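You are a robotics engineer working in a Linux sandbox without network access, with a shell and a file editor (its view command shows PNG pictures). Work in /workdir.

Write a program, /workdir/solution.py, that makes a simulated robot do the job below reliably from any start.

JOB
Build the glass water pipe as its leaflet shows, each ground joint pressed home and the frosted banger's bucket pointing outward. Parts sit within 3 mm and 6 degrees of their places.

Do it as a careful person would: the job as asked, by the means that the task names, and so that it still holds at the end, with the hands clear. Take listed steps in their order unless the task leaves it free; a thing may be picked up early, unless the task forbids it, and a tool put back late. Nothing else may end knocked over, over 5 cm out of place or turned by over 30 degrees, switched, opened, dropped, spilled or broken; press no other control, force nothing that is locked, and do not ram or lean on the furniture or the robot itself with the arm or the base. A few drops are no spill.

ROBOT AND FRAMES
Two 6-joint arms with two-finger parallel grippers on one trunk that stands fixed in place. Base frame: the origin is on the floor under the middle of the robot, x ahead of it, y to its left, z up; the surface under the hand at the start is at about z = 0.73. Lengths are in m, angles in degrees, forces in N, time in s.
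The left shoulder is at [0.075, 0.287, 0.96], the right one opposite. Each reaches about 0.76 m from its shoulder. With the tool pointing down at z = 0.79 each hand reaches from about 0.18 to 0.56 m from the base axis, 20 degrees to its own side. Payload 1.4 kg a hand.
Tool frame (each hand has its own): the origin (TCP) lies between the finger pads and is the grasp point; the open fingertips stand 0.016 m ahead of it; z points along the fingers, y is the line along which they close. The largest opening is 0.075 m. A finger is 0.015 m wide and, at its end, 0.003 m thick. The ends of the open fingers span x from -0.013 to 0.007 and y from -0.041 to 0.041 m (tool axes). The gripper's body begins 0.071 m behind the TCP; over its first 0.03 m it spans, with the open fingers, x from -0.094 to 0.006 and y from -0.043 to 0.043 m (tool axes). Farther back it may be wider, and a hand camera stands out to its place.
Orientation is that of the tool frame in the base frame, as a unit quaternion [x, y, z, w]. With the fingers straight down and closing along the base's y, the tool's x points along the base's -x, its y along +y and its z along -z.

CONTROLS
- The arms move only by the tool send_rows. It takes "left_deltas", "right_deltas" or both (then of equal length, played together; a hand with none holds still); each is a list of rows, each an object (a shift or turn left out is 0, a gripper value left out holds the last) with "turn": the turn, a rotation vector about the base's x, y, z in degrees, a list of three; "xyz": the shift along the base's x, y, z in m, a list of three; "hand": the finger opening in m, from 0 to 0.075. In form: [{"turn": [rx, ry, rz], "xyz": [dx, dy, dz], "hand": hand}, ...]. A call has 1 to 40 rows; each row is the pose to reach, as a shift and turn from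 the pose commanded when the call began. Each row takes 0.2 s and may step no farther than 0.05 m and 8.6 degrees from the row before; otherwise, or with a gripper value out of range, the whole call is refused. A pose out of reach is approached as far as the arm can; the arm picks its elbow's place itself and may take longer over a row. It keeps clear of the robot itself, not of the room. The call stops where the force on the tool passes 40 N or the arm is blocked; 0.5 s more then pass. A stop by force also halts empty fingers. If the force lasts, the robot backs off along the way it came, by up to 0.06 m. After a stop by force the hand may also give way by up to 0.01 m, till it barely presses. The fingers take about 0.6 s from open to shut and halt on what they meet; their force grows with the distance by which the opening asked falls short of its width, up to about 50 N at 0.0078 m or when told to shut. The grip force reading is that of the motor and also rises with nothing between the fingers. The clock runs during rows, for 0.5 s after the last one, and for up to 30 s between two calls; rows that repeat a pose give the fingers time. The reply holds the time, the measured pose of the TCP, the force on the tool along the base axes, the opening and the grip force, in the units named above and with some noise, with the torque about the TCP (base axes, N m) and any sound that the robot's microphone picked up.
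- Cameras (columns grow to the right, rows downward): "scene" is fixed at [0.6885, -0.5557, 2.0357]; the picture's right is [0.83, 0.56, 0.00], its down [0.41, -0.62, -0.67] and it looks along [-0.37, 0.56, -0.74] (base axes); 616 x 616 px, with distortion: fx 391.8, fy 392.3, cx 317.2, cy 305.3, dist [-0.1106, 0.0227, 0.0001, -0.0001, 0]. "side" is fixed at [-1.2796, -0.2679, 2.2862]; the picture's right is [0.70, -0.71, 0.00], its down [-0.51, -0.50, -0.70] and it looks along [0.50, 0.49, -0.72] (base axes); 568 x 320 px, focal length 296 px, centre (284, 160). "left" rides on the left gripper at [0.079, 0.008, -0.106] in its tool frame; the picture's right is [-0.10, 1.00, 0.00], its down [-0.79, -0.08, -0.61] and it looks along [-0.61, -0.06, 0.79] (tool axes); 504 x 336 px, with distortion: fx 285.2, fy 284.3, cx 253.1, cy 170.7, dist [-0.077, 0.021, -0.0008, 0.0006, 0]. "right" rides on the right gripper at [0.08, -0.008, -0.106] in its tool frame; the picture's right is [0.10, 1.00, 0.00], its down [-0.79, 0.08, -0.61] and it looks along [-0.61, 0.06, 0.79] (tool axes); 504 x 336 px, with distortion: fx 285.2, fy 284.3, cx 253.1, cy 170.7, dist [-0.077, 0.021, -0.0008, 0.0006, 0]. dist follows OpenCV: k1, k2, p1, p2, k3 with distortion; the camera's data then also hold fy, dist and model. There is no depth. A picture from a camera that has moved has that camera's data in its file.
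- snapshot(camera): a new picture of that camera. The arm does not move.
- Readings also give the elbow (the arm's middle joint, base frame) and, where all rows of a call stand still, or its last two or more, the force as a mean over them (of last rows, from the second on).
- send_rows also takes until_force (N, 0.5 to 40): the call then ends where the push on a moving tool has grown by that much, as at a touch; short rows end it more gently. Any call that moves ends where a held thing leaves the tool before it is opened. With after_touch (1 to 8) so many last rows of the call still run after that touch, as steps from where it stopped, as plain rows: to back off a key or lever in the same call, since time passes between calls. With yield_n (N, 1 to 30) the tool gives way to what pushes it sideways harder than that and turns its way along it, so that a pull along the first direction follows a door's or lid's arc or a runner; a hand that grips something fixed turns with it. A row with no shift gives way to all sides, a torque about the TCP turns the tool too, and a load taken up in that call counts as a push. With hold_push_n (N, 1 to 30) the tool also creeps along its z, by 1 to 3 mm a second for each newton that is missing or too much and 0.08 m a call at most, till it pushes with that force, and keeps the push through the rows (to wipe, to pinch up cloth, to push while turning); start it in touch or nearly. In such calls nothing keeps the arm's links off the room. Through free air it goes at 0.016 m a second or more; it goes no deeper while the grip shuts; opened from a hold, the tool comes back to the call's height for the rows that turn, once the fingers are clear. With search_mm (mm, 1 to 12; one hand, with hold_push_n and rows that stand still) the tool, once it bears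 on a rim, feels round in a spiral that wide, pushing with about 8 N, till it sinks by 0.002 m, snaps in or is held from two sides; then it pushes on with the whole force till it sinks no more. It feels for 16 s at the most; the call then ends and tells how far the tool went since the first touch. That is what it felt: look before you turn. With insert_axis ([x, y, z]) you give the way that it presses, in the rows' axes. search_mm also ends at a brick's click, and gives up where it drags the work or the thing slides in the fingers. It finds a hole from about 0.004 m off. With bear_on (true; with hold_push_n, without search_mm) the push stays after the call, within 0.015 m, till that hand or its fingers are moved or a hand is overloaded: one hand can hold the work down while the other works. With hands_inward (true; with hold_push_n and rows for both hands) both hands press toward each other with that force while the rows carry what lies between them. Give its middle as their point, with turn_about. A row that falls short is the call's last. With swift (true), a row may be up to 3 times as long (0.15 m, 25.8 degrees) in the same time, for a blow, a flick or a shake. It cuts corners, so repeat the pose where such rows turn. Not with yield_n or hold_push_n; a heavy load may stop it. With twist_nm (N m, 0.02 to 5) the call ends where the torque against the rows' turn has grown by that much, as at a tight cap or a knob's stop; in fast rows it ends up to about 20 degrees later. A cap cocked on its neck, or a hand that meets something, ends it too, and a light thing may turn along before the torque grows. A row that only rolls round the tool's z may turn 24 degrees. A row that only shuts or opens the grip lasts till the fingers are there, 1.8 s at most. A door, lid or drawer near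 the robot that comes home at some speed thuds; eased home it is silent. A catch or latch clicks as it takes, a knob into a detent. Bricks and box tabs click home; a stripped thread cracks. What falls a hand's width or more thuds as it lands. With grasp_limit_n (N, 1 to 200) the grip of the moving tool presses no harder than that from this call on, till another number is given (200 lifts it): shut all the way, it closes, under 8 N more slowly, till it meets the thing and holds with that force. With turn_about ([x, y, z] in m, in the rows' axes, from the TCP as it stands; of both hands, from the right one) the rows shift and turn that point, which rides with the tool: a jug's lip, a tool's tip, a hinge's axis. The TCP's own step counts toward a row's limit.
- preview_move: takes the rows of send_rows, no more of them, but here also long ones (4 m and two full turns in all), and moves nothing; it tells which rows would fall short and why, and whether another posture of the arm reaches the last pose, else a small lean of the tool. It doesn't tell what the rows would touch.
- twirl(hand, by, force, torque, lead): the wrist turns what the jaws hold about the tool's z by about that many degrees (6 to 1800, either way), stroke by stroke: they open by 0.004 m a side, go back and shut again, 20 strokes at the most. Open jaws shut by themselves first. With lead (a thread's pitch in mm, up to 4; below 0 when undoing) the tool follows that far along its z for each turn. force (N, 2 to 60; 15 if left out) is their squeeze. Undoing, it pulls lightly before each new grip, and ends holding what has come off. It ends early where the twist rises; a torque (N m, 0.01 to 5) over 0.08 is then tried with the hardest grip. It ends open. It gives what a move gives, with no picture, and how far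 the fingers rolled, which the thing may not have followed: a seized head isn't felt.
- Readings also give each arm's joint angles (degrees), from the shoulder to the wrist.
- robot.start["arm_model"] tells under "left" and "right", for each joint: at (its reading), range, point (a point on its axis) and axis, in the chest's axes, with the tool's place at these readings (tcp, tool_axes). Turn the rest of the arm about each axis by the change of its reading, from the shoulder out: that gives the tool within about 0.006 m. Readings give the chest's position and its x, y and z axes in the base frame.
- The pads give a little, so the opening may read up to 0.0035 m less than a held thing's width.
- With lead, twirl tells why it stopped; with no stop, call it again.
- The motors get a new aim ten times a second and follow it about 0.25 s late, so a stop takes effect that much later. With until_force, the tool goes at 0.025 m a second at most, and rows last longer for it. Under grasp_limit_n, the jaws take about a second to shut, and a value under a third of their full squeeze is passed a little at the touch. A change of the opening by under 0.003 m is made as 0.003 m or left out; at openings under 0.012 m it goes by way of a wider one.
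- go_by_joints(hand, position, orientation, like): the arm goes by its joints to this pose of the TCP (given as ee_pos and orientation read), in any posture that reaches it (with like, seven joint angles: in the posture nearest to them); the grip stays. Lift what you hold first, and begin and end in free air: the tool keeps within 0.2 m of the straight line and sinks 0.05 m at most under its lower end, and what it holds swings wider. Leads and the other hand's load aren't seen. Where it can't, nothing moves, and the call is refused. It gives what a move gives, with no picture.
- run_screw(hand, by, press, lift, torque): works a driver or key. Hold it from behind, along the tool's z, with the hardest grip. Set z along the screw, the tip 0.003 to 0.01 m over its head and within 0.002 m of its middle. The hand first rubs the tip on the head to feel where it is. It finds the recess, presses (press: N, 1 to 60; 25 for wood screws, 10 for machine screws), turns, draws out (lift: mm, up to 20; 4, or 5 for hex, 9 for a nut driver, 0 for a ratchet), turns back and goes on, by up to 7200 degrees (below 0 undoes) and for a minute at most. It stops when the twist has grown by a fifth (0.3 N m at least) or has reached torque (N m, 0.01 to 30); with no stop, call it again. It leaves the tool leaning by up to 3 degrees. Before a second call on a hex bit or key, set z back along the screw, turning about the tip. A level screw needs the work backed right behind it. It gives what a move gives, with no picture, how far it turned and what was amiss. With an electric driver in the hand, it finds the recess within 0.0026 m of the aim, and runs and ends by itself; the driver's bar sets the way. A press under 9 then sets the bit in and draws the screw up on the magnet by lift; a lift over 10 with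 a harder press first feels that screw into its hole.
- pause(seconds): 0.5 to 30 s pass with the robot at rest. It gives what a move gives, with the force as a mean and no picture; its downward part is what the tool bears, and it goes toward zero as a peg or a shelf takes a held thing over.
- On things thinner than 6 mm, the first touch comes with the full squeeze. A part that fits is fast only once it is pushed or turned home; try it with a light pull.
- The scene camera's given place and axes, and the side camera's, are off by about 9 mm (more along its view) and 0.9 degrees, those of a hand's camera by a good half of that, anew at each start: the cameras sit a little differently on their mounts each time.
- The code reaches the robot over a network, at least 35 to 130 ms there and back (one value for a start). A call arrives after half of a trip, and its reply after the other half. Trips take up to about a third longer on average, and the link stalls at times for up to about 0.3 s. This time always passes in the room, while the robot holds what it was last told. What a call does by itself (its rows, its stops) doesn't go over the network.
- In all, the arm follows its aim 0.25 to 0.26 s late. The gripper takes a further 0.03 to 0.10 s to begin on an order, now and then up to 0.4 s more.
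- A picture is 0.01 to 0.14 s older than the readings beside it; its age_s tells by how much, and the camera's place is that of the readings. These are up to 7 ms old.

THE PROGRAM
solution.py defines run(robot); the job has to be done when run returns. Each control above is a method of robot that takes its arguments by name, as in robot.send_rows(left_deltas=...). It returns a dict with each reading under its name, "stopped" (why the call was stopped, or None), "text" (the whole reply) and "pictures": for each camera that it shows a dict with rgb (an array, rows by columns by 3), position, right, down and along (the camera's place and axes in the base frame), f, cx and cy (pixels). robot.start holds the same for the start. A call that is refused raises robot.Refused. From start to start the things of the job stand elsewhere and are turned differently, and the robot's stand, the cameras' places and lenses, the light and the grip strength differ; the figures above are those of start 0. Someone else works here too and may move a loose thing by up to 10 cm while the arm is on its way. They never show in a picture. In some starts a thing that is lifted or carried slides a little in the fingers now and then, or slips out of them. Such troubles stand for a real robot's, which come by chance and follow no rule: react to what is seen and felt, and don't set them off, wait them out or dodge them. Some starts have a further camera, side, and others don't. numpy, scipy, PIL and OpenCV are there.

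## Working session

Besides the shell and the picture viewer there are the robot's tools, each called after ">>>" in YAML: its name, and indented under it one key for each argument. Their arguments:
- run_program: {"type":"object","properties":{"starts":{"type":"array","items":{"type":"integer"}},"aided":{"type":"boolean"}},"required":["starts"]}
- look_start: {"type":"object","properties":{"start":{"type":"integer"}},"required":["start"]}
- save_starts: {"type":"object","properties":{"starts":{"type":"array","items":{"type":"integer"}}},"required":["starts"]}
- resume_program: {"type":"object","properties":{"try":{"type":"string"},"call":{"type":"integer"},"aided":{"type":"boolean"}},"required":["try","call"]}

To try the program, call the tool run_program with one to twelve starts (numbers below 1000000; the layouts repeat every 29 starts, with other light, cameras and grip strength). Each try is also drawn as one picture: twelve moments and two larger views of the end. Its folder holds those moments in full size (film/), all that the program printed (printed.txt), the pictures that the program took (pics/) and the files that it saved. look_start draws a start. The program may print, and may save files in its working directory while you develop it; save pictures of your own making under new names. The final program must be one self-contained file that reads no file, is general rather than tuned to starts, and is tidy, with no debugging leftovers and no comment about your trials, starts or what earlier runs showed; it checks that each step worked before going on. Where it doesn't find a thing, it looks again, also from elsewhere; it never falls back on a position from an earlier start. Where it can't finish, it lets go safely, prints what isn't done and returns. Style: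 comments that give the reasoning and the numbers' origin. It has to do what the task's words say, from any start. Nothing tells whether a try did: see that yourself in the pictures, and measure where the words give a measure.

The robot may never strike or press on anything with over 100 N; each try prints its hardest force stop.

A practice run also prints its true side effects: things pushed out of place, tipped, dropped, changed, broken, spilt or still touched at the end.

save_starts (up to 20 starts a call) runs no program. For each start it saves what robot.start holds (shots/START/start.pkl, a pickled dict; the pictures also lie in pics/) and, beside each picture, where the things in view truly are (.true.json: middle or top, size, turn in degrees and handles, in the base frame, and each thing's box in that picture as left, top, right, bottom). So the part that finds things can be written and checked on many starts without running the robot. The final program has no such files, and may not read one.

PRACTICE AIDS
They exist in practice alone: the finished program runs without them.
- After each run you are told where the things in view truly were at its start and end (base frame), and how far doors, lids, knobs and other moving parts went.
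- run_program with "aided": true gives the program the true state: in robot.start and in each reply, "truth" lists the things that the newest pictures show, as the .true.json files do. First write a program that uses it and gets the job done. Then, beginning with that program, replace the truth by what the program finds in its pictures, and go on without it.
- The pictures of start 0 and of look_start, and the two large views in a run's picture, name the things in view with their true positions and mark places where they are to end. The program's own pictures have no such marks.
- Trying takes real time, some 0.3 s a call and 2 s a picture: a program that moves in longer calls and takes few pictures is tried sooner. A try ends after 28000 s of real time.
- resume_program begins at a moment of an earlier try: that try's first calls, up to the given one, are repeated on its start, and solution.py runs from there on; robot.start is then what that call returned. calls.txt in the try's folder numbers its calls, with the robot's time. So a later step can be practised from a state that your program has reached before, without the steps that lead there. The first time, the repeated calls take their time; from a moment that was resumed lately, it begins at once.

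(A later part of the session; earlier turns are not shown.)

```bash
cd /workdir && cat > /tmp/t.py <<'E'
from devload import *
w=World();p=w.bodies['frosted banger'];g=Grips(p)
print(len(g.poses))
for T in rest_poses(p): print('rest up',np.round(T[2,:3],2),'h %.1f'%(1e3*carry(T,p.skin.mean(0))[2]),'steady %.0f'%(Planner.steadiness(p,T)/DEG))
sel=np.flatnonzero(abs(g.poses[:,1,1])>.85)
import collections
c=collections.defaultdict(list)
for k in sel:
    T=g.poses[k];c[(int(round(angle_between(T[:3,2],-UP)/DEG*np.sign(-T[2,0]))),round(g.widths[k]*1e3),round(abs(T[1,1]),2))].append((np.round(T[:3,3]*1e3).astype(int).tolist(),round(g.worths[k],2)))
for k in sorted(c): print(k,len(c[k]),max(c[k],key=lambda x:x[1]))
E
cp /tmp/t.py t_tmp.py; python3 t_tmp.py
```

```text
3226
rest up [-0.9  -0.32 -0.3 ] h 10.8 steady 32
rest up [ 0.9  -0.32 -0.3 ] h 10.8 steady 32
rest up [-0.99 -0.12  0.  ] h 11.4 steady 7
rest up [ 0.99 -0.12  0.  ] h 11.4 steady 7
rest up [-0.38 -0.37 -0.85] h 16.1 steady 1
rest up [ 0.38 -0.37 -0.85] h 16.1 steady 1
rest up [-0.38 -0.84 -0.38] h 17.2 steady -8
rest up [ 0.38 -0.84 -0.38] h 17.2 steady -8
rest up [0.61 0.25 0.75] h 24.4 steady -9
rest up [-0.61  0.25  0.75] h 24.4 steady -9
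rest up [0.92 0.38 0.  ] h 25.3 steady -41
rest up [-0.92  0.38  0.  ] h 25.3 steady -41
rest up [-0.16  0.38  0.91] h 26.4 steady 10
rest up [0.16 0.38 0.91] h 26.4 steady 10
rest up [0.38 0.92 0.  ] h 41.6 steady -8
rest up [-0.38  0.92 -0.  ] h 41.6 steady -8
(-135, 30, np.float64(0.87)) 12 ([-7, -48, 26], np.float64(0.57))
(-135, 30, np.float64(0.97)) 12 ([-8, -46, 26], np.float64(0.57))
(-135, 30, np.float64(1.0)) 6 ([0, -44, 24], np.float64(0.52))
(-125, 30, np.float64(0.87)) 12 ([-8, -49, 27], np.float64(0.57))
(-125, 30, np.float64(0.97)) 10 ([0, -44, 24], np.float64(0.42))
(-125, 30, np.float64(1.0)) 6 ([0, -44, 24], np.float64(0.42))
(-115, 30, np.float64(0.87)) 12 ([-9, -49, 29], np.float64(0.57))
(-115, 30, np.float64(0.97)) 12 ([0, -44, 24], np.float64(0.42))
(-115, 30, np.float64(1.0)) 6 ([0, -44, 24], np.float64(0.42))
(-105, 30, np.float64(0.87)) 14 ([-9, -49, 31], np.float64(0.57))
(-105, 30, np.float64(0.97)) 12 ([0, -44, 24], np.float64(0.33))
(-105, 30, np.float64(1.0)) 6 ([0, -44, 24], np.float64(0.33))
(-95, 30, np.float64(0.87)) 12 ([0, -44, 24], np.float64(0.33))
(-95, 30, np.float64(0.97)) 12 ([0, -44, 24], np.float64(0.33))
(-95, 30, np.float64(1.0)) 6 ([0, -44, 24], np.float64(0.33))
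(-85, 30, np.float64(0.87)) 12 ([0, -44, 24], np.float64(0.33))
(-85, 30, np.float64(0.97)) 12 ([0, -44, 24], np.float64(0.33))
(-85, 30, np.float64(1.0)) 6 ([0, -44, 24], np.float64(0.33))
(-75, 30, np.float64(0.87)) 14 ([0, -44, 24], np.float64(0.33))
(-75, 30, np.float64(0.97)) 12 ([0, -44, 24], np.float64(0.33))
(-75, 30, np.float64(1.0)) 6 ([0, -44, 24], np.float64(0.33))
(-65, 30, np.float64(0.87)) 8 ([0, -44, 24], np.float64(0.42))
(-65, 30, np.float64(0.97)) 12 ([0, -44, 24], np.float64(0.42))
(-65, 30, np.float64(1.0)) 6 ([0, -44, 24], np.float64(0.42))
(-55, 30, np.float64(0.87)) 8 ([0, -44, 24], np.float64(0.42))
(-55, 30, np.float64(0.97)) 6 ([0, -44, 24], np.float64(0.42))
(-55, 30, np.float64(1.0)) 6 ([0, -44, 24], np.float64(0.42))
(-45, 30, np.float64(0.87)) 8 ([0, -44, 24], np.float64(0.52))
(-45, 30, np.float64(0.97)) 6 ([0, -44, 24], np.float64(0.52))
(-45, 30, np.float64(1.0)) 4 ([0, -44, 24], np.float64(0.52))
(-35, 30, np.float64(0.87)) 8 ([0, -44, 24], np.float64(0.62))
(-35, 30, np.float64(0.97)) 6 ([0, -44, 24], np.float64(0.62))
(-25, 30, np.float64(0.87)) 8 ([0, -44, 24], np.float64(0.74))
(-15, 30, np.float64(0.87)) 2 ([-2, -45, 35], np.float64(0.57))
(-15, 30, np.float64(1.0)) 2 ([0, -44, 34], np.float64(0.74))
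(-5, 30, np.float64(1.0)) 2 ([1, -44, 35], np.float64(0.57))
(25, 30, np.float64(0.87)) 2 ([-4, -46, 63], np.float64(-0.13))
(25, 30, np.float64(1.0)) 2 ([-5, -44, 34], np.float64(0.57))
(35, 30, np.float64(0.87)) 2 ([-5, -47, 62], np.float64(-0.04))
(45, 30, np.float64(0.87)) 2 ([-7, -48, 61], np.float64(-0.04))
(55, 30, np.float64(0.87)) 2 ([-8, -49, 59], np.float64(-0.04))
(55, 30, np.float64(1.0)) 2 ([0, -44, 34], np.float64(0.74))
(65, 30, np.float64(0.87)) 4 ([-9, -49, 29], np.float64(0.57))
(75, 30, np.float64(0.87)) 6 ([-5, -47, 26], np.float64(0.65))
(75, 30, np.float64(0.97)) 2 ([-10, -47, 27], np.float64(0.45))
(85, 30, np.float64(0.87)) 4 ([-5, -47, 25], np.float64(0.65))
(85, 30, np.float64(0.97)) 2 ([-11, -47, 25], np.float64(0.26))
(85, 30, np.float64(1.0)) 2 ([-11, -44, 25], np.float64(0.26))
(95, 30, np.float64(0.87)) 6 ([0, -44, 24], np.float64(0.74))
(95, 30, np.float64(0.97)) 4 ([-6, -46, 23], np.float64(0.53))
(95, 30, np.float64(1.0)) 2 ([-11, -44, 23], np.float64(0.26))
(105, 30, np.float64(0.87)) 8 ([0, -44, 24], np.float64(0.74))
(105, 30, np.float64(0.97)) 6 ([-6, -46, 22], np.float64(0.53))
(105, 30, np.float64(1.0)) 4 ([-6, -44, 22], np.float64(0.53))
(115, 30, np.float64(0.87)) 8 ([-5, -47, 21], np.float64(0.43))
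(115, 30, np.float64(0.97)) 8 ([-5, -45, 21], np.float64(0.43))
(115, 30, np.float64(1.0)) 4 ([-5, -44, 21], np.float64(0.43))
(125, 30, np.float64(0.87)) 10 ([-4, -46, 21], np.float64(0.43))
(125, 30, np.float64(0.97)) 8 ([-5, -45, 21], np.float64(0.43))
(125, 30, np.float64(1.0)) 4 ([-5, -44, 21], np.float64(0.43))
```

```bash
cd /workdir && python3 - <<'E'
def sub(f,a,b):
    s=open(f).read(); assert s.count(a)==1,(f,a,s.count(a)); open(f,'w').write(s.replace(a,b))
P='src/55_plan.py';T='src/70_task.py'
sub(T,'''            self.hands.fingers(arm, 0.075)
            part.parent = part.local = None
''','''            self.let_go(arm, arm.opening)
            part.parent = part.local = None
''')
sub(P,'''        keep = joint_margin(q) > 6 * DEG
''','''        # The hand stays above any part that may be lying about unseen.
        keep = (joint_margin(q) > 6 * DEG) & (hand_points(tools, arm.opening)[..., 2].min(1) > TABLE_Z + 0.07)
''')
E
cat > devpush.py <<'E'
# test: press the drop-ins hard, to hear whether they snap
_press=Builder.press_home
def _hard(s,part,goal,push):
    global DROP_IN
    keep=DROP_IN;DROP_IN=set()
    try: r=_press(s,part,goal,min(push,20 if part.name in('banger liner','bubble cap') else 30))
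    finally: DROP_IN=keep
    log('  pressed',part.name,'%.0f'%r,s.hands.snaps);return r
Builder.press_home=_hard
E
sleep 500; tail -3 /tmp/train2.txt
```

```text
0.42 11905 loss 0.4569 960 911 904 760 767 823 870 881 834 838 644 855 850 409 469
0.52 14983 loss 0.4381 956 903 963 765 663 859 872 910 867 813 672 866 873 636 518
0.62 18516 loss 0.4212 977 924 967 818 810 829 892 913 887 825 687 864 878 580 701
```

```bash
cd /workdir && cat > t_banger.py <<'E'
from devload import *
rng=np.random.default_rng(int(sys.argv[1]));w=World();P=Planner(w)
st=load('data/015_start29.pkl')[-1]['state']
def f(T): return 'yaw %d pitch %d roll %d'%(heading(-T[:3,0]+T[:3,2])/DEG,angle_between(T[:3,2],-UP)/DEG*np.sign(-T[2,0]),np.arcsin(T[2,1])/DEG)
n='frosted banger';g=P.grips[n]
for trial in range(8):
    restore(w,st);p=w.bodies[n]
    for m in SEATS:
        b=w.bodies[m];w.put(b,w.racks[SLOTS[m][0]],w.racks[SLOTS[m][0]].pose@slot_pose(m),0*LYING)
    for m in SEATS:
        if m==n: break
        w.put(w.bodies[m],w.bodies[SEATS[m][0]],w.seat(w.bodies[m]),0*LYING)
    rack=w.racks[SLOTS[n][0]];k=trial%4
    while True:
        T=upright(rack.pose[:3,3]+np.r_[rng.uniform(-.18,.18,2),0],rng.uniform(-3.14,3.14))@rest_poses(p)[k]
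        if .28<T[0,3]<.6 and T[1,3]>-.35 and min(clearance_from(b.solids,b.pose,carry(T,p.skin)).min() for b in w.known_bodies() if b is not p)>.02: break
    w.put(p,None,T,0*LYING);out='rest %d at %s head %d:'%(k,np.round(p.centre[:2],2),heading(T[:3,2])/DEG)
    yaws=upright((0,0,0),np.arange(0,360,15)*DEG)
    for arm in w.arms.values():
        picks,_=P.rate_pick(arm,p,g.poses,g.widths);ok=np.flatnonzero(picks>-9)
        ok=ok[abs(g.poses[ok,2,1])<.3]
        out+='\n   %s picks %d'%(arm.name,len(ok))
        if not len(ok): continue
        for nm,G in(('slot',rack.pose@slot_pose(n)),('seat',w.seat(p))):
            m,_=P.rate(arm,p,G@yaws,g.poses[ok],g.widths[ok],.04,[rack,w.bodies['reclaim catcher']]);m=m+(picks+g.worths)[ok]
            i,j=np.unravel_index(m.argmax(),m.shape)
            if m.max()>-9: out+=' | %s %.1f yaws %s grip %s w%.0f %s -> %s'%(nm,m.max(),np.flatnonzero(m.max(1)>-9)*15,np.round(g.poses[ok[j],:3,3]*1e3),g.widths[ok[j]]*1e3,f(p.pose@g.poses[ok[j]]),f(G@yaws[i]@g.poses[ok[j]]))
    print(out,flush=True)
E
timeout 550 python3 t_banger.py 1
```

```text
rest 0 at [ 0.28 -0.22] head 146:
   left picks 1
   right picks 31
rest 1 at [ 0.31 -0.15] head -133:
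   left picks 16
   right picks 25
rest 2 at [ 0.55 -0.13] head 64:
   left picks 0
   right picks 2
rest 3 at [ 0.33 -0.09] head -93:
   left picks 14
   right picks 23 | seat 3.5 yaws [270 285 300] grip [  9. -44.  30.] w30 yaw 85 pitch 35 roll -6 -> yaw 104 pitch -55 roll 0
rest 0 at [ 0.3 -0.1] head -159:
   left picks 35
   right picks 10
rest 1 at [ 0.55 -0.12] head -140:
   left picks 0
   right picks 19 | seat 3.1 yaws [285 300] grip [ 10. -47.  29.] w30 yaw 38 pitch 42 roll -4 -> yaw 89 pitch -65 roll 0
rest 2 at [ 0.31 -0.12] head -116:
   left picks 23 | seat 3.7 yaws [285 300 315 330 345] grip [-10. -47.  27.] w30 yaw -102 pitch -17 roll 8 -> yaw -30 pitch 75 roll 0
   right picks 18 | seat 3.6 yaws [ 90 105 315 330] grip [-10. -44.  29.] w30 yaw 65 pitch 25 roll 6 -> yaw -45 pitch -65 roll 0
rest 3 at [ 0.36 -0.1 ] head 88:
   left picks 17 | seat 3.6 yaws [210 225] grip [  9. -44.  30.] w30 yaw -92 pitch 35 roll -6 -> yaw 29 pitch -55 roll 0
   right picks 19 | seat 3.2 yaws [270] grip [ 10. -47.  27.] w30 yaw 74 pitch -17 roll -8 -> yaw 74 pitch 75 roll 0
```

```bash
sleep 575; tail -2 /tmp/train2.txt
```

```text
0.72 21750 loss 0.4056 958 904 902 817 782 839 873 897 858 809 391 841 839 382 430
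0.82 24082 loss 0.3883 980 943 965 877 835 866 898 914 908 845 643 863 888 414 734
```

```bash
while pgrep -f train.py >/dev/null; do sleep 5; done; tail -3 /tmp/train2.txt; cat /workdir/net/v1.log | tail -1
```

```text
0.82 24082 loss 0.3883 980 943 965 877 835 866 898 914 908 845 643 863 888 414 734
0.92 26467 loss 0.3753 976 930 960 853 827 871 894 920 896 843 673 887 887 595 630
end 28607 980 946 969 855 834 877 898 920 900 851 683 888 898 602 721
end 8299 986 941 971 853 880 946 940 949 933 924 788 935 923 902 860
```

```bash
cd /workdir && cp /tmp/train2.txt net/v2.log && python3 export.py net/v2.pkl && timeout 500 python3 t_survey.py runs/017_start1016 runs/017_start1020 runs/017_start1043 2>&1 | cut -c1-400; sed -i 's/LIMIT=dict(pics=260,setbacks=7)/LIMIT=dict(pics=300,setbacks=6)/' devtask.py; ./mk.sh devtask.py; python3 -m pyflakes solution.py 2>&1 | head
```

```text
72365
017_start1016 6.5s off [-1.  0.] -0.1  | long downstem [-1  1  2  0] ag0.93 | small ash catcher [ 1 -1  2  0] ag0.67 | round bowl [ 13  -1 -15 -85] ag0.63
017_start1020 10.3s off [-1.  2.] -0.1  | long downstem [ 0  0  0 -1] ag0.73 | short downstem [ 1 -1  0  1] ag0.83 LOST frosted banger
017_start1043 6.7s off [1. 0.] -0.1  | long downstem [0 0 1 1] ag0.92 | small ash catcher [ 0  0 -1] ag0.86 LOST first diffuser
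python3.13: No module named pyflakes
```

>>> run_program:
  starts: [1044,1045,1049,1050,1058,1059,1067,1072,1046,1051,1055,1068]
  aided: true

```text
start 1044: the program ran to its end; ended at 1386 s after 817 calls; force stops 0; side effects: none; picture: runs/018_start1044/film.png
truly, at the start (base frame, m): honeycomb diffuser middle [0.343, 0.215, 0.757], turned -92.0 degrees; honeycomb diffuser middle [0.358, -0.321, 0.757], turned -103.0 degrees; banger liner middle [0.389, -0.189, 0.752], turned -103.0 degrees; bubble cap middle [0.374, -0.255, 0.771], turned -103.0 degrees; bowl lid middle [0.345, 0.283, 0.764], turned -92.0 degrees; long downstem middle [0.467, 0.212, 0.774], turned -92.0 degrees; reclaim catcher middle [0.499, -0.147, 0.745], turned -15.0 degrees; blue chamber middle [0.479, -0.349, 0.778], turned -103.0 degrees; small ash catcher middle [0.469, 0.28, 0.777], turned -92.0 degrees; frosted banger middle [0.444, -0.226, 0.765], turned -103.0 degrees; short downstem middle [0.405, 0.213, 0.766], turned -92.0 degrees; green chamber middle [0.471, 0.348, 0.778], turned -92.0 degrees; round bowl middle [0.407, 0.281, 0.762], turned -92.0 degrees; straight mouthpiece middle [0.494, -0.282, 0.787], turned -103.0 degrees; second bamboo rack middle [0.434, -0.269, 0.744], turned -103.0 degrees; pipe base middle [0.448, 0.02, 0.772], turned -90.0 degrees
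truly, at the end (base frame, m): long downstem middle [0.449, 0.101, 0.793], turned -106.0 degrees; reclaim catcher middle [0.455, -0.059, 0.821], turned -149.0 degrees; blue chamber middle [0.452, 0.021, 0.835], turned -67.0 degrees; small ash catcher middle [0.449, 0.101, 0.852], turned -118.0 degrees; frosted banger middle [0.455, -0.084, 0.861], turned -89.0 degrees; short downstem middle [0.449, 0.101, 0.884], turned -93.0 degrees; green chamber middle [0.452, 0.021, 0.895], turned -130.0 degrees; round bowl middle [0.449, 0.101, 0.92], turned -108.0 degrees; straight mouthpiece middle [0.452, 0.021, 0.964], turned -65.0 degrees; second bamboo rack middle [0.434, -0.269, 0.744], turned -103.0 degrees; first bamboo rack middle [0.407, 0.281, 0.744], turned -92.0 degrees; pipe leaflet middle [0.712, -0.084, 0.863], turned -94.0 degrees; pipe base middle [0.452, 0.021, 0.772], turned -88.0 degrees; teal t-shirt middle [0.651, -0.532, 0.774], its own corners (two of the hem, then the upper outer ends) [[0.643, -0.438, 0.733], [0.67, -0.542, 0.732], [0.522, -0.451, 0.742], [0.71, -0.463, 0.731]], the middle of its top edge [0.619, -0.642, 0.734], 12% lying open
534 bowl lid: it does not go down into its socket
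629 bowl lid: bowl lid not found
679 bowl lid: bowl lid not found
729 bowl lid: bowl lid not found
779 bowl lid: bowl lid not found
817 ABORT
817 left ['bowl lid'] clock 1385 cpu 303 real 3038 pics 301

start 1045: the program ran to its end; ended at 1454 s after 879 calls; force stops 0; side effects: none; picture: runs/018_start1045/film.png
truly, at the start (base frame, m): honeycomb diffuser middle [0.432, 0.266, 0.757], turned -78.0 degrees; honeycomb diffuser middle [0.438, -0.287, 0.757], turned -89.0 degrees; banger liner middle [0.436, -0.151, 0.752], turned -89.0 degrees; bubble cap middle [0.437, -0.219, 0.771], turned -89.0 degrees; bowl lid middle [0.417, 0.332, 0.764], turned -78.0 degrees; long downstem middle [0.574, 0.22, 0.74], turned -96.0 degrees; reclaim catcher middle [0.56, -0.149, 0.771], turned -89.0 degrees; blue chamber middle [0.562, -0.285, 0.778], turned -89.0 degrees; small ash catcher middle [0.436, 0.501, 0.748], turned 168.0 degrees; frosted banger middle [0.498, -0.175, 0.765], turned -89.0 degrees; short downstem middle [0.492, 0.279, 0.766], turned -78.0 degrees; green chamber middle [0.525, 0.424, 0.778], turned -78.0 degrees; round bowl middle [0.389, 0.447, 0.742], turned 43.0 degrees; straight mouthpiece middle [0.561, -0.217, 0.787], turned -89.0 degrees; first bamboo rack middle [0.478, 0.345, 0.744], turned -78.0 degrees; pipe base middle [0.498, 0.07, 0.772], turned -90.0 degrees
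truly, at the end (base frame, m): bubble cap middle [0.499, -0.054, 0.911], turned -77.0 degrees; bowl lid middle [0.383, 0.125, 0.743], turned -10.0 degrees; long downstem middle [0.5, 0.15, 0.793], turned 157.0 degrees; reclaim catcher middle [0.499, -0.01, 0.821], turned -66.0 degrees; blue chamber middle [0.499, 0.07, 0.835], turned -65.0 degrees; small ash catcher middle [0.5, 0.15, 0.852], turned 177.0 degrees; frosted banger middle [0.499, -0.034, 0.861], turned -90.0 degrees; short downstem middle [0.5, 0.15, 0.884], turned -87.0 degrees; green chamber middle [0.499, 0.07, 0.895], turned -120.0 degrees; round bowl middle [0.5, 0.15, 0.92], turned -113.0 degrees; straight mouthpiece middle [0.499, 0.07, 0.964], turned -47.0 degrees; first bamboo rack middle [0.479, 0.339, 0.744], turned -76.0 degrees; second bamboo rack middle [0.498, -0.218, 0.744], turned -89.0 degrees; teal t-shirt middle [0.701, -0.482, 0.774], its own corners (two of the hem, then the upper outer ends) [[0.693, -0.388, 0.733], [0.72, -0.492, 0.732], [0.572, -0.401, 0.742], [0.76, -0.413, 0.731]], the middle of its top edge [0.669, -0.592, 0.734], 12% lying open; pipe base middle [0.499, 0.07, 0.772], turned -90.0 degrees
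636 bowl lid: it does not go down into its socket
761 bowl lid: bowl lid not found
811 bowl lid: bowl lid not found
861 bowl lid: bowl lid not found
879 ABORT
879 left ['bowl lid'] clock 1453 cpu 248 real 3204 pics 301

start 1049: the program ran to its end; ended at 1117 s after 795 calls; force stops 0; side effects: none; picture: runs/018_start1049/film.png
truly, at the start (base frame, m): honeycomb diffuser middle [0.431, 0.271, 0.757], turned -90.0 degrees; honeycomb diffuser middle [0.416, -0.272, 0.757], turned -95.0 degrees; banger liner middle [0.428, -0.136, 0.752], turned -95.0 degrees; bubble cap middle [0.422, -0.204, 0.771], turned -95.0 degrees; bowl lid middle [0.43, 0.339, 0.764], turned -90.0 degrees; long downstem middle [0.568, 0.223, 0.74], turned -113.0 degrees; reclaim catcher middle [0.552, -0.147, 0.771], turned -95.0 degrees; blue chamber middle [0.54, -0.282, 0.778], turned -95.0 degrees; small ash catcher middle [0.554, 0.34, 0.777], turned -90.0 degrees; frosted banger middle [0.494, -0.111, 0.764], turned -67.0 degrees; short downstem middle [0.326, 0.461, 0.741], turned -29.0 degrees; green chamber middle [0.553, 0.408, 0.778], turned -90.0 degrees; round bowl middle [0.492, 0.339, 0.762], turned -90.0 degrees; straight mouthpiece middle [0.546, -0.214, 0.787], turned -95.0 degrees; second bamboo rack middle [0.484, -0.209, 0.744], turned -95.0 degrees; pipe base middle [0.498, 0.07, 0.772], turned -90.0 degrees
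truly, at the end (base frame, m): banger liner middle [0.501, -0.053, 0.881], turned -89.0 degrees; bubble cap middle [0.501, -0.053, 0.911], turned -76.0 degrees; bowl lid middle [0.5, 0.151, 0.95], turned -104.0 degrees; reclaim catcher middle [0.499, -0.01, 0.821], turned -61.0 degrees; blue chamber middle [0.499, 0.07, 0.835], turned -52.0 degrees; small ash catcher middle [0.5, 0.15, 0.852], turned -115.0 degrees; frosted banger middle [0.499, -0.034, 0.861], turned -88.0 degrees; short downstem middle [0.5, 0.15, 0.884], turned 157.0 degrees; green chamber middle [0.499, 0.07, 0.895], turned -132.0 degrees; round bowl middle [0.5, 0.15, 0.92], turned -107.0 degrees; straight mouthpiece middle [0.499, 0.07, 0.964], turned -64.0 degrees; first bamboo rack middle [0.492, 0.339, 0.744], turned -89.0 degrees; second bamboo rack middle [0.484, -0.209, 0.744], turned -95.0 degrees; pipe base middle [0.499, 0.07, 0.772], turned -90.0 degrees
765 bowl lid: it is not where it was
794 bowl lid: it is not where it was
795 left ['bowl lid'] clock 1116 cpu 178 real 2663 pics 271

start 1050: the program ran to its end; ended at 907 s after 627 calls; force stops 0; side effects: none; picture: runs/018_start1050/film.png
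truly, at the start (base frame, m): honeycomb diffuser middle [0.286, 0.221, 0.757], turned -92.0 degrees; honeycomb diffuser middle [0.317, -0.288, 0.757], turned -91.0 degrees; banger liner middle [0.32, -0.152, 0.752], turned -91.0 degrees; bubble cap middle [0.319, -0.22, 0.771], turned -91.0 degrees; bowl lid middle [0.289, 0.289, 0.764], turned -92.0 degrees; long downstem middle [0.41, 0.217, 0.774], turned -92.0 degrees; reclaim catcher middle [0.444, -0.154, 0.771], turned -91.0 degrees; blue chamber middle [0.441, -0.29, 0.778], turned -91.0 degrees; small ash catcher middle [0.353, 0.458, 0.748], turned -128.0 degrees; frosted banger middle [0.382, -0.178, 0.765], turned -91.0 degrees; short downstem middle [0.348, 0.219, 0.766], turned -92.0 degrees; green chamber middle [0.415, 0.353, 0.778], turned -92.0 degrees; round bowl middle [0.351, 0.287, 0.762], turned -92.0 degrees; straight mouthpiece middle [0.443, -0.222, 0.787], turned -91.0 degrees; pipe base middle [0.398, 0.02, 0.772], turned -90.0 degrees; first bamboo rack middle [0.35, 0.287, 0.744], turned -92.0 degrees
truly, at the end (base frame, m): banger liner middle [0.399, -0.104, 0.881], turned -153.0 degrees; bubble cap middle [0.399, -0.104, 0.911], turned -86.0 degrees; bowl lid middle [0.398, 0.1, 0.955], turned 147.0 degrees; long downstem middle [0.398, 0.1, 0.793], turned -113.0 degrees; reclaim catcher middle [0.398, -0.06, 0.821], turned -45.0 degrees; blue chamber middle [0.398, 0.02, 0.835], turned -56.0 degrees; small ash catcher middle [0.398, 0.1, 0.852], turned -5.0 degrees; frosted banger middle [0.398, -0.085, 0.861], turned -90.0 degrees; short downstem middle [0.398, 0.1, 0.884], turned -99.0 degrees; green chamber middle [0.398, 0.02, 0.895], turned -136.0 degrees; round bowl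 middle [0.398, 0.1, 0.92], turned -113.0 degrees; straight mouthpiece middle [0.398, 0.02, 0.964], turned -55.0 degrees; first bamboo rack middle [0.35, 0.287, 0.744], turned -92.0 degrees; second bamboo rack middle [0.381, -0.221, 0.744], turned -91.0 degrees; pipe base middle [0.398, 0.02, 0.772], turned -90.0 degrees; teal t-shirt middle [0.601, -0.532, 0.774], its own corners (two of the hem, then the upper outer ends) [[0.593, -0.438, 0.733], [0.62, -0.542, 0.732], [0.472, -0.451, 0.742], [0.66, -0.463, 0.731]], the middle of its top edge [0.569, -0.642, 0.734], 12% lying open
548 bowl lid: it is not where it was
627 left ['bowl lid'] clock 906 cpu 152 real 2177 pics 215

start 1058: the program ran to its end; ended at 1291 s after 807 calls; force stops 0; side effects: none; picture: runs/018_start1058/film.png
truly, at the start (base frame, m): honeycomb diffuser middle [0.283, 0.155, 0.757], turned -79.0 degrees; honeycomb diffuser middle [0.32, -0.383, 0.757], turned -91.0 degrees; banger liner middle [0.323, -0.247, 0.752], turned -91.0 degrees; bubble cap middle [0.322, -0.315, 0.771], turned -91.0 degrees; bowl lid middle [0.27, 0.222, 0.764], turned -79.0 degrees; long downstem middle [0.405, 0.179, 0.774], turned -79.0 degrees; reclaim catcher middle [0.519, -0.207, 0.745], turned -60.0 degrees; blue chamber middle [0.444, -0.386, 0.778], turned -91.0 degrees; small ash catcher middle [0.392, 0.245, 0.777], turned -79.0 degrees; frosted banger middle [0.399, -0.219, 0.764], turned -96.0 degrees; short downstem middle [0.344, 0.167, 0.766], turned -79.0 degrees; green chamber middle [0.379, 0.312, 0.778], turned -79.0 degrees; round bowl middle [0.331, 0.234, 0.762], turned -79.0 degrees; straight mouthpiece middle [0.446, -0.318, 0.787], turned -91.0 degrees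; second bamboo rack middle [0.384, -0.316, 0.744], turned -91.0 degrees; pipe base middle [0.398, -0.03, 0.772], turned -90.0 degrees
truly, at the end (base frame, m): banger liner middle [0.399, -0.153, 0.881], turned -80.0 degrees; bubble cap middle [0.4, -0.153, 0.911], turned 7.0 degrees; bowl lid middle [0.674, 0.492, 0.743], turned 123.0 degrees; long downstem middle [0.398, 0.05, 0.793], turned -98.0 degrees; reclaim catcher middle [0.398, -0.11, 0.821], turned -85.0 degrees; blue chamber middle [0.398, -0.03, 0.835], turned -52.0 degrees; small ash catcher middle [0.398, 0.05, 0.852], turned -109.0 degrees; frosted banger middle [0.398, -0.134, 0.861], turned -90.0 degrees; green chamber middle [0.398, -0.03, 0.895], turned -111.0 degrees; round bowl middle [0.398, 0.05, 0.92], turned -106.0 degrees; straight mouthpiece middle [0.398, -0.03, 0.964], turned -39.0 degrees; second bamboo rack middle [0.384, -0.316, 0.744], turned -91.0 degrees; first bamboo rack middle [0.331, 0.234, 0.744], turned -79.0 degrees; pipe base middle [0.398, -0.03, 0.772], turned -90.0 degrees
483 bowl lid: there is no clear way
616 bowl lid: it does not go down into its socket
667 bowl lid: bowl lid not found
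713 bowl lid: bowl lid not found
759 bowl lid: bowl lid not found
805 bowl lid: bowl lid not found
807 left ['bowl lid'] clock 1291 cpu 246 real 2875 pics 292

start 1059: the program ran to its end; ended at 856 s after 570 calls; force stops 0; side effects: none; picture: runs/018_start1059/film.png
truly, at the start (base frame, m): honeycomb diffuser middle [0.443, 0.238, 0.757], turned -90.0 degrees; honeycomb diffuser middle [0.421, -0.267, 0.757], turned -98.0 degrees; banger liner middle [0.376, -0.079, 0.743], turned -143.0 degrees; bubble cap middle [0.431, -0.2, 0.771], turned -98.0 degrees; bowl lid middle [0.443, 0.306, 0.764], turned -90.0 degrees; long downstem middle [0.347, 0.229, 0.74], turned -159.0 degrees; reclaim catcher middle [0.366, -0.134, 0.745], turned 91.0 degrees; blue chamber middle [0.543, -0.285, 0.778], turned -98.0 degrees; small ash catcher middle [0.567, 0.306, 0.777], turned -90.0 degrees; frosted banger middle [0.498, -0.166, 0.765], turned -98.0 degrees; short downstem middle [0.505, 0.238, 0.766], turned -90.0 degrees; green chamber middle [0.567, 0.374, 0.778], turned -90.0 degrees; round bowl middle [0.505, 0.306, 0.762], turned -90.0 degrees; straight mouthpiece middle [0.553, -0.218, 0.787], turned -98.0 degrees; first bamboo rack middle [0.505, 0.306, 0.744], turned -90.0 degrees; second bamboo rack middle [0.492, -0.209, 0.744], turned -98.0 degrees
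truly, at the end (base frame, m): honeycomb diffuser middle [0.504, 0.07, 0.871], turned -97.0 degrees; banger liner middle [0.606, -0.04, 0.748], turned 163.0 degrees; bubble cap middle [0.431, -0.2, 0.771], turned -98.0 degrees; bowl lid middle [0.443, 0.306, 0.764], turned -90.0 degrees; long downstem middle [0.5, 0.15, 0.793], turned -138.0 degrees; reclaim catcher middle [0.506, -0.01, 0.821], turned -141.0 degrees; blue chamber middle [0.503, 0.07, 0.835], turned -55.0 degrees; small ash catcher middle [0.5, 0.15, 0.852], turned -113.0 degrees; frosted banger middle [0.507, -0.035, 0.861], turned -88.0 degrees; short downstem middle [0.5, 0.15, 0.884], turned -99.0 degrees; green chamber middle [0.567, 0.374, 0.778], turned -90.0 degrees; round bowl middle [0.505, 0.306, 0.762], turned -90.0 degrees; straight mouthpiece middle [0.553, -0.218, 0.787], turned -98.0 degrees; first bamboo rack middle [0.505, 0.306, 0.744], turned -90.0 degrees; second bamboo rack middle [0.492, -0.209, 0.744], turned -98.0 degrees; pipe base middle [0.503, 0.07, 0.772], turned -88.0 degrees
67 reclaim catcher: the arm was stopped on its way
489 banger liner: it does not go down into its socket
548 banger liner: no grip on it is within reach
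554 banger liner: no grip on it is within reach
559 banger liner: no grip on it is within reach
564 banger liner: no grip on it is within reach
569 banger liner: no grip on it is within reach
570 left ['banger liner', 'green chamber', 'bubble cap', 'round bowl', 'bowl lid', 'straight mouthpiece'] clock 856 cpu 145 real 2020 pics 187

start 1067: the program ran to its end; ended at 955 s after 647 calls; force stops 0; side effects: none; picture: runs/018_start1067/film.png
truly, at the start (base frame, m): honeycomb diffuser middle [0.382, 0.188, 0.757], turned -90.0 degrees; honeycomb diffuser middle [0.366, -0.373, 0.757], turned -90.0 degrees; banger liner middle [0.366, -0.237, 0.752], turned -90.0 degrees; bubble cap middle [0.366, -0.305, 0.771], turned -90.0 degrees; bowl lid middle [0.382, 0.256, 0.764], turned -90.0 degrees; long downstem middle [0.506, 0.188, 0.774], turned -90.0 degrees; reclaim catcher middle [0.31, -0.092, 0.745], turned 160.0 degrees; blue chamber middle [0.49, -0.373, 0.778], turned -90.0 degrees; small ash catcher middle [0.506, 0.256, 0.777], turned -90.0 degrees; frosted banger middle [0.428, -0.262, 0.765], turned -90.0 degrees; short downstem middle [0.284, 0.104, 0.741], turned 158.0 degrees; green chamber middle [0.505, 0.324, 0.778], turned -90.0 degrees; round bowl middle [0.268, 0.3, 0.742], turned 168.0 degrees; straight mouthpiece middle [0.49, -0.305, 0.787], turned -90.0 degrees; second bamboo rack middle [0.428, -0.305, 0.744], turned -90.0 degrees; pipe base middle [0.448, -0.03, 0.772], turned -90.0 degrees
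truly, at the end (base frame, m): banger liner middle [0.453, -0.153, 0.881], turned -79.0 degrees; bubble cap middle [0.454, -0.153, 0.911], turned -76.0 degrees; bowl lid middle [0.449, 0.051, 0.95], turned -113.0 degrees; long downstem middle [0.45, 0.051, 0.793], turned -109.0 degrees; reclaim catcher middle [0.452, -0.109, 0.821], turned -101.0 degrees; blue chamber middle [0.451, -0.029, 0.835], turned 1.0 degrees; small ash catcher middle [0.45, 0.051, 0.852], turned -117.0 degrees; frosted banger middle [0.452, -0.134, 0.861], turned -89.0 degrees; short downstem middle [0.45, 0.051, 0.884], turned -136.0 degrees; green chamber middle [0.451, -0.029, 0.895], turned -134.0 degrees; round bowl middle [0.45, 0.051, 0.92], turned 170.0 degrees; straight mouthpiece middle [0.451, -0.029, 0.964], turned -57.0 degrees; second bamboo rack middle [0.428, -0.305, 0.744], turned -90.0 degrees; first bamboo rack middle [0.443, 0.256, 0.744], turned -90.0 degrees; pipe base middle [0.451, -0.029, 0.772], turned -89.0 degrees
57 reclaim catcher: it is not where it was
495 round bowl: something is in the hand's way
647 left [] clock 955 cpu 138 real 2255 pics 211

start 1072: the program ran to its end; ended at 1252 s after 798 calls; force stops 0; side effects: none; picture: runs/018_start1072/film.png
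truly, at the start (base frame, m): honeycomb diffuser middle [0.407, 0.22, 0.74], turned -74.0 degrees; honeycomb diffuser middle [0.427, -0.275, 0.757], turned -93.0 degrees; banger liner middle [0.434, -0.139, 0.752], turned -93.0 degrees; bubble cap middle [0.43, -0.207, 0.771], turned -93.0 degrees; bowl lid middle [0.457, 0.357, 0.764], turned -86.0 degrees; long downstem middle [0.595, 0.225, 0.74], turned 80.0 degrees; reclaim catcher middle [0.558, -0.145, 0.771], turned -93.0 degrees; blue chamber middle [0.551, -0.281, 0.778], turned -93.0 degrees; small ash catcher middle [0.381, 0.418, 0.769], turned -82.0 degrees; frosted banger middle [0.494, -0.167, 0.765], turned -93.0 degrees; short downstem middle [0.523, 0.293, 0.766], turned -86.0 degrees; green chamber middle [0.576, 0.433, 0.778], turned -86.0 degrees; round bowl middle [0.519, 0.361, 0.762], turned -86.0 degrees; straight mouthpiece middle [0.554, -0.213, 0.787], turned -93.0 degrees; first bamboo rack middle [0.519, 0.361, 0.744], turned -86.0 degrees; second bamboo rack middle [0.492, -0.21, 0.744], turned -93.0 degrees
truly, at the end (base frame, m): banger liner middle [0.5, -0.052, 0.881], turned -90.0 degrees; bubble cap middle [0.5, -0.052, 0.911], turned -79.0 degrees; bowl lid middle [0.501, 0.151, 0.95], turned -116.0 degrees; long downstem middle [0.5, 0.151, 0.793], turned -118.0 degrees; reclaim catcher middle [0.499, -0.009, 0.821], turned -54.0 degrees; blue chamber middle [0.5, 0.071, 0.835], turned -64.0 degrees; small ash catcher middle [0.5, 0.151, 0.852], turned -116.0 degrees; frosted banger middle [0.499, -0.034, 0.861], turned -90.0 degrees; short downstem middle [0.5, 0.151, 0.884], turned -100.0 degrees; green chamber middle [0.5, 0.071, 0.895], turned -128.0 degrees;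 round bowl middle [0.5, 0.151, 0.92], turned -110.0 degrees; straight mouthpiece middle [0.5, 0.071, 0.964], turned -105.0 degrees; first bamboo rack middle [0.519, 0.361, 0.744], turned -86.0 degrees; second bamboo rack middle [0.492, -0.21, 0.744], turned -93.0 degrees; pipe base middle [0.5, 0.071, 0.772], turned -90.0 degrees
596 straight mouthpiece: the arm was stopped
746 bowl lid: bowl lid not found
798 left ['bowl lid'] clock 1251 cpu 185 real 2772 pics 274

start 1046: the program ran to its end; ended at 1290 s after 844 calls; force stops 0; side effects: none; picture: runs/018_start1046/film.png
truly, at the start (base frame, m): honeycomb diffuser middle [0.443, 0.205, 0.757], turned -108.0 degrees; honeycomb diffuser middle [0.483, -0.364, 0.757], turned -95.0 degrees; banger liner middle [0.495, -0.228, 0.752], turned -95.0 degrees; bubble cap middle [0.489, -0.296, 0.771], turned -95.0 degrees; bowl lid middle [0.464, 0.27, 0.764], turned -108.0 degrees; long downstem middle [0.561, 0.168, 0.774], turned -108.0 degrees; reclaim catcher middle [0.619, -0.24, 0.771], turned -95.0 degrees; blue chamber middle [0.606, -0.375, 0.778], turned -95.0 degrees; small ash catcher middle [0.582, 0.233, 0.777], turned -108.0 degrees; frosted banger middle [0.555, -0.259, 0.765], turned -95.0 degrees; short downstem middle [0.502, 0.187, 0.766], turned -108.0 degrees; green chamber middle [0.602, 0.298, 0.778], turned -108.0 degrees; round bowl middle [0.523, 0.252, 0.762], turned -107.0 degrees; straight mouthpiece middle [0.612, -0.308, 0.787], turned -95.0 degrees; first bamboo rack middle [0.523, 0.252, 0.744], turned -108.0 degrees; second bamboo rack middle [0.551, -0.302, 0.744], turned -95.0 degrees
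truly, at the end (base frame, m): bubble cap middle [0.551, -0.153, 0.911], turned -77.0 degrees; bowl lid middle [0.363, 0.187, 0.743], turned -119.0 degrees; long downstem middle [0.549, 0.05, 0.793], turned -118.0 degrees; reclaim catcher middle [0.549, -0.11, 0.821], turned -61.0 degrees; blue chamber middle [0.549, -0.03, 0.835], turned -67.0 degrees; small ash catcher middle [0.549, 0.05, 0.852], turned -132.0 degrees; frosted banger middle [0.549, -0.135, 0.861], turned -89.0 degrees; short downstem middle [0.549, 0.05, 0.884], turned -119.0 degrees; green chamber middle [0.549, -0.03, 0.895], turned -148.0 degrees; round bowl middle [0.549, 0.05, 0.92], turned -122.0 degrees; straight mouthpiece middle [0.549, -0.03, 0.964], turned -74.0 degrees; first bamboo rack middle [0.522, 0.251, 0.744], turned -108.0 degrees; second bamboo rack middle [0.55, -0.302, 0.744], turned -95.0 degrees; teal t-shirt middle [0.751, -0.582, 0.774], its own corners (two of the hem, then the upper outer ends) [[0.743, -0.488, 0.733], [0.77, -0.592, 0.732], [0.622, -0.501, 0.742], [0.81, -0.513, 0.731]], the middle of its top edge [0.719, -0.692, 0.734], 12% lying open; pipe base middle [0.549, -0.03, 0.772], turned -90.0 degrees; probe module middle [0.713, 0.33, 0.424], turned -90.0 degrees
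571 bowl lid: it does not go down into its socket
681 bowl lid: bowl lid not found
727 bowl lid: bowl lid not found
773 bowl lid: bowl lid not found
819 bowl lid: bowl lid not found
844 ABORT
844 left ['bowl lid'] clock 1289 cpu 229 real 2857 pics 301

start 1051: the program ran to its end; ended at 1346 s after 855 calls; force stops 0; side effects: none; picture: runs/018_start1051/film.png
truly, at the start (base frame, m): honeycomb diffuser middle [0.34, 0.21, 0.757], turned -92.0 degrees; honeycomb diffuser middle [0.405, -0.369, 0.757], turned -79.0 degrees; banger liner middle [0.38, -0.235, 0.752], turned -79.0 degrees; bubble cap middle [0.393, -0.302, 0.771], turned -79.0 degrees; bowl lid middle [0.343, 0.278, 0.764], turned -92.0 degrees; long downstem middle [0.383, 0.126, 0.74], turned 76.0 degrees; reclaim catcher middle [0.502, -0.213, 0.771], turned -79.0 degrees; blue chamber middle [0.527, -0.346, 0.778], turned -79.0 degrees; small ash catcher middle [0.467, 0.273, 0.777], turned -92.0 degrees; frosted banger middle [0.446, -0.248, 0.765], turned -79.0 degrees; short downstem middle [0.452, 0.119, 0.74], turned -10.0 degrees; green chamber middle [0.469, 0.341, 0.778], turned -92.0 degrees; round bowl middle [0.405, 0.276, 0.762], turned -92.0 degrees; straight mouthpiece middle [0.514, -0.279, 0.787], turned -79.0 degrees; pipe base middle [0.448, -0.03, 0.772], turned -90.0 degrees; first bamboo rack middle [0.405, 0.276, 0.744], turned -92.0 degrees
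truly, at the end (base frame, m): banger liner middle [0.449, -0.154, 0.881], turned -54.0 degrees; bubble cap middle [0.45, -0.154, 0.911], turned -68.0 degrees; bowl lid middle [0.379, 0.123, 0.743], turned -172.0 degrees; long downstem middle [0.449, 0.05, 0.793], turned -120.0 degrees; reclaim catcher middle [0.448, -0.11, 0.821], turned -60.0 degrees; blue chamber middle [0.449, -0.03, 0.835], turned -22.0 degrees; small ash catcher middle [0.449, 0.05, 0.852], turned -119.0 degrees; frosted banger middle [0.448, -0.134, 0.861], turned -90.0 degrees; short downstem middle [0.449, 0.05, 0.884], turned 157.0 degrees; green chamber middle [0.449, -0.03, 0.895], turned -135.0 degrees; round bowl middle [0.449, 0.05, 0.92], turned -117.0 degrees; straight mouthpiece middle [0.449, -0.03, 0.964], turned -40.0 degrees; first bamboo rack middle [0.405, 0.276, 0.744], turned -92.0 degrees; second bamboo rack middle [0.454, -0.291, 0.744], turned -79.0 degrees; teal t-shirt middle [0.651, -0.582, 0.774], its own corners (two of the hem, then the upper outer ends) [[0.643, -0.488, 0.733], [0.67, -0.592, 0.732], [0.522, -0.501, 0.742], [0.71, -0.513, 0.731]], the middle of its top edge [0.619, -0.692, 0.734], 12% lying open
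679 bowl lid: it does not go down into its socket
738 bowl lid: bowl lid not found
788 bowl lid: bowl lid not found
838 bowl lid: bowl lid not found
855 ABORT
855 left ['bowl lid'] clock 1346 cpu 253 real 2890 pics 301

start 1055: the program ran to its end; ended at 988 s after 688 calls; force stops 0; side effects: none; picture: runs/018_start1055/film.png
truly, at the start (base frame, m): honeycomb diffuser middle [0.313, 0.192, 0.757], turned -87.0 degrees; honeycomb diffuser middle [0.342, -0.309, 0.757], turned -88.0 degrees; banger liner middle [0.337, -0.173, 0.752], turned -88.0 degrees; bubble cap middle [0.339, -0.241, 0.771], turned -88.0 degrees; bowl lid middle [0.309, 0.26, 0.764], turned -87.0 degrees; long downstem middle [0.294, 0.367, 0.77], turned 159.0 degrees; reclaim catcher middle [0.46, -0.168, 0.771], turned -88.0 degrees; blue chamber middle [0.466, -0.304, 0.778], turned -88.0 degrees; small ash catcher middle [0.433, 0.267, 0.777], turned -87.0 degrees; frosted banger middle [0.399, -0.195, 0.765], turned -88.0 degrees; short downstem middle [0.377, 0.44, 0.741], turned 14.0 degrees; green chamber middle [0.429, 0.335, 0.778], turned -87.0 degrees; round bowl middle [0.371, 0.264, 0.762], turned -87.0 degrees; straight mouthpiece middle [0.463, -0.236, 0.787], turned -88.0 degrees; second bamboo rack middle [0.401, -0.238, 0.744], turned -88.0 degrees; first bamboo rack middle [0.371, 0.264, 0.744], turned -87.0 degrees
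truly, at the end (base frame, m): banger liner middle [0.397, -0.103, 0.881], turned -31.0 degrees; bubble cap middle [0.397, -0.102, 0.911], turned -78.0 degrees; bowl lid middle [0.399, 0.1, 0.95], turned 12.0 degrees; reclaim catcher middle [0.397, -0.059, 0.821], turned -58.0 degrees; blue chamber middle [0.398, 0.021, 0.835], turned -4.0 degrees; small ash catcher middle [0.399, 0.101, 0.852], turned -99.0 degrees; frosted banger middle [0.396, -0.084, 0.861], turned -91.0 degrees; green chamber middle [0.398, 0.021, 0.895], turned -127.0 degrees; round bowl middle [0.399, 0.101, 0.92], turned -106.0 degrees; straight mouthpiece middle [0.398, 0.021, 0.964], turned -54.0 degrees; first bamboo rack middle [0.371, 0.264, 0.744], turned -87.0 degrees; second bamboo rack middle [0.401, -0.239, 0.744], turned -88.0 degrees; pipe base middle [0.398, 0.021, 0.772], turned -91.0 degrees; pipe leaflet middle [0.632, 0.136, 0.863], turned -81.0 degrees; teal t-shirt middle [0.601, -0.532, 0.774], its own corners (two of the hem, then the upper outer ends) [[0.593, -0.438, 0.733], [0.62, -0.542, 0.732], [0.472, -0.451, 0.742], [0.66, -0.463, 0.731]], the middle of its top edge [0.569, -0.642, 0.734], 12% lying open
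664 bowl lid: it does not go down into its socket
688 left [] clock 988 cpu 160 real 2435 pics 230

start 1068: the program ran to its end; ended at 1179 s after 782 calls; force stops 0; side effects: none; picture: runs/018_start1068/film.png
truly, at the start (base frame, m): honeycomb diffuser middle [0.314, 0.169, 0.757], turned -100.0 degrees; honeycomb diffuser middle [0.354, -0.359, 0.757], turned -83.0 degrees; banger liner middle [0.337, -0.224, 0.752], turned -83.0 degrees; bubble cap middle [0.345, -0.291, 0.771], turned -83.0 degrees; bowl lid middle [0.326, 0.236, 0.764], turned -100.0 degrees; long downstem middle [0.437, 0.147, 0.774], turned -100.0 degrees; reclaim catcher middle [0.461, -0.209, 0.771], turned -83.0 degrees; blue chamber middle [0.477, -0.344, 0.778], turned -83.0 degrees; small ash catcher middle [0.449, 0.214, 0.777], turned -100.0 degrees; frosted banger middle [0.402, -0.241, 0.765], turned -83.0 degrees; short downstem middle [0.375, 0.158, 0.766], turned -100.0 degrees; green chamber middle [0.461, 0.281, 0.778], turned -100.0 degrees; round bowl middle [0.425, 0.393, 0.742], turned 72.0 degrees; straight mouthpiece middle [0.469, -0.277, 0.787], turned -83.0 degrees; second bamboo rack middle [0.407, -0.284, 0.744], turned -83.0 degrees; first bamboo rack middle [0.388, 0.225, 0.744], turned -100.0 degrees
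truly, at the end (base frame, m): banger liner middle [0.399, -0.153, 0.881], turned -52.0 degrees; bubble cap middle [0.399, -0.153, 0.911], turned -68.0 degrees; bowl lid middle [0.398, 0.051, 0.955], turned -131.0 degrees; reclaim catcher middle [0.398, -0.11, 0.821], turned -57.0 degrees; blue chamber middle [0.398, -0.03, 0.835], turned -82.0 degrees; small ash catcher middle [0.398, 0.05, 0.852], turned -126.0 degrees; frosted banger middle [0.398, -0.135, 0.861], turned -90.0 degrees; short downstem middle [0.398, 0.05, 0.884], turned -98.0 degrees; green chamber middle [0.398, -0.03, 0.895], turned -146.0 degrees; round bowl middle [0.398, 0.05, 0.92], turned -131.0 degrees; straight mouthpiece middle [0.398, -0.03, 0.964], turned -46.0 degrees; second bamboo rack middle [0.407, -0.284, 0.744], turned -83.0 degrees; first bamboo rack middle [0.387, 0.225, 0.744], turned -100.0 degrees; pipe base middle [0.398, -0.03, 0.772], turned -90.0 degrees
136 blue chamber: the arm was stopped
238 blue chamber: the arm was stopped on its way
700 bowl lid: it is not where it was
769 bowl lid: bowl lid not found
781 bowl lid: it is not where it was
782 left ['bowl lid'] clock 1178 cpu 198 real 2638 pics 266
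```

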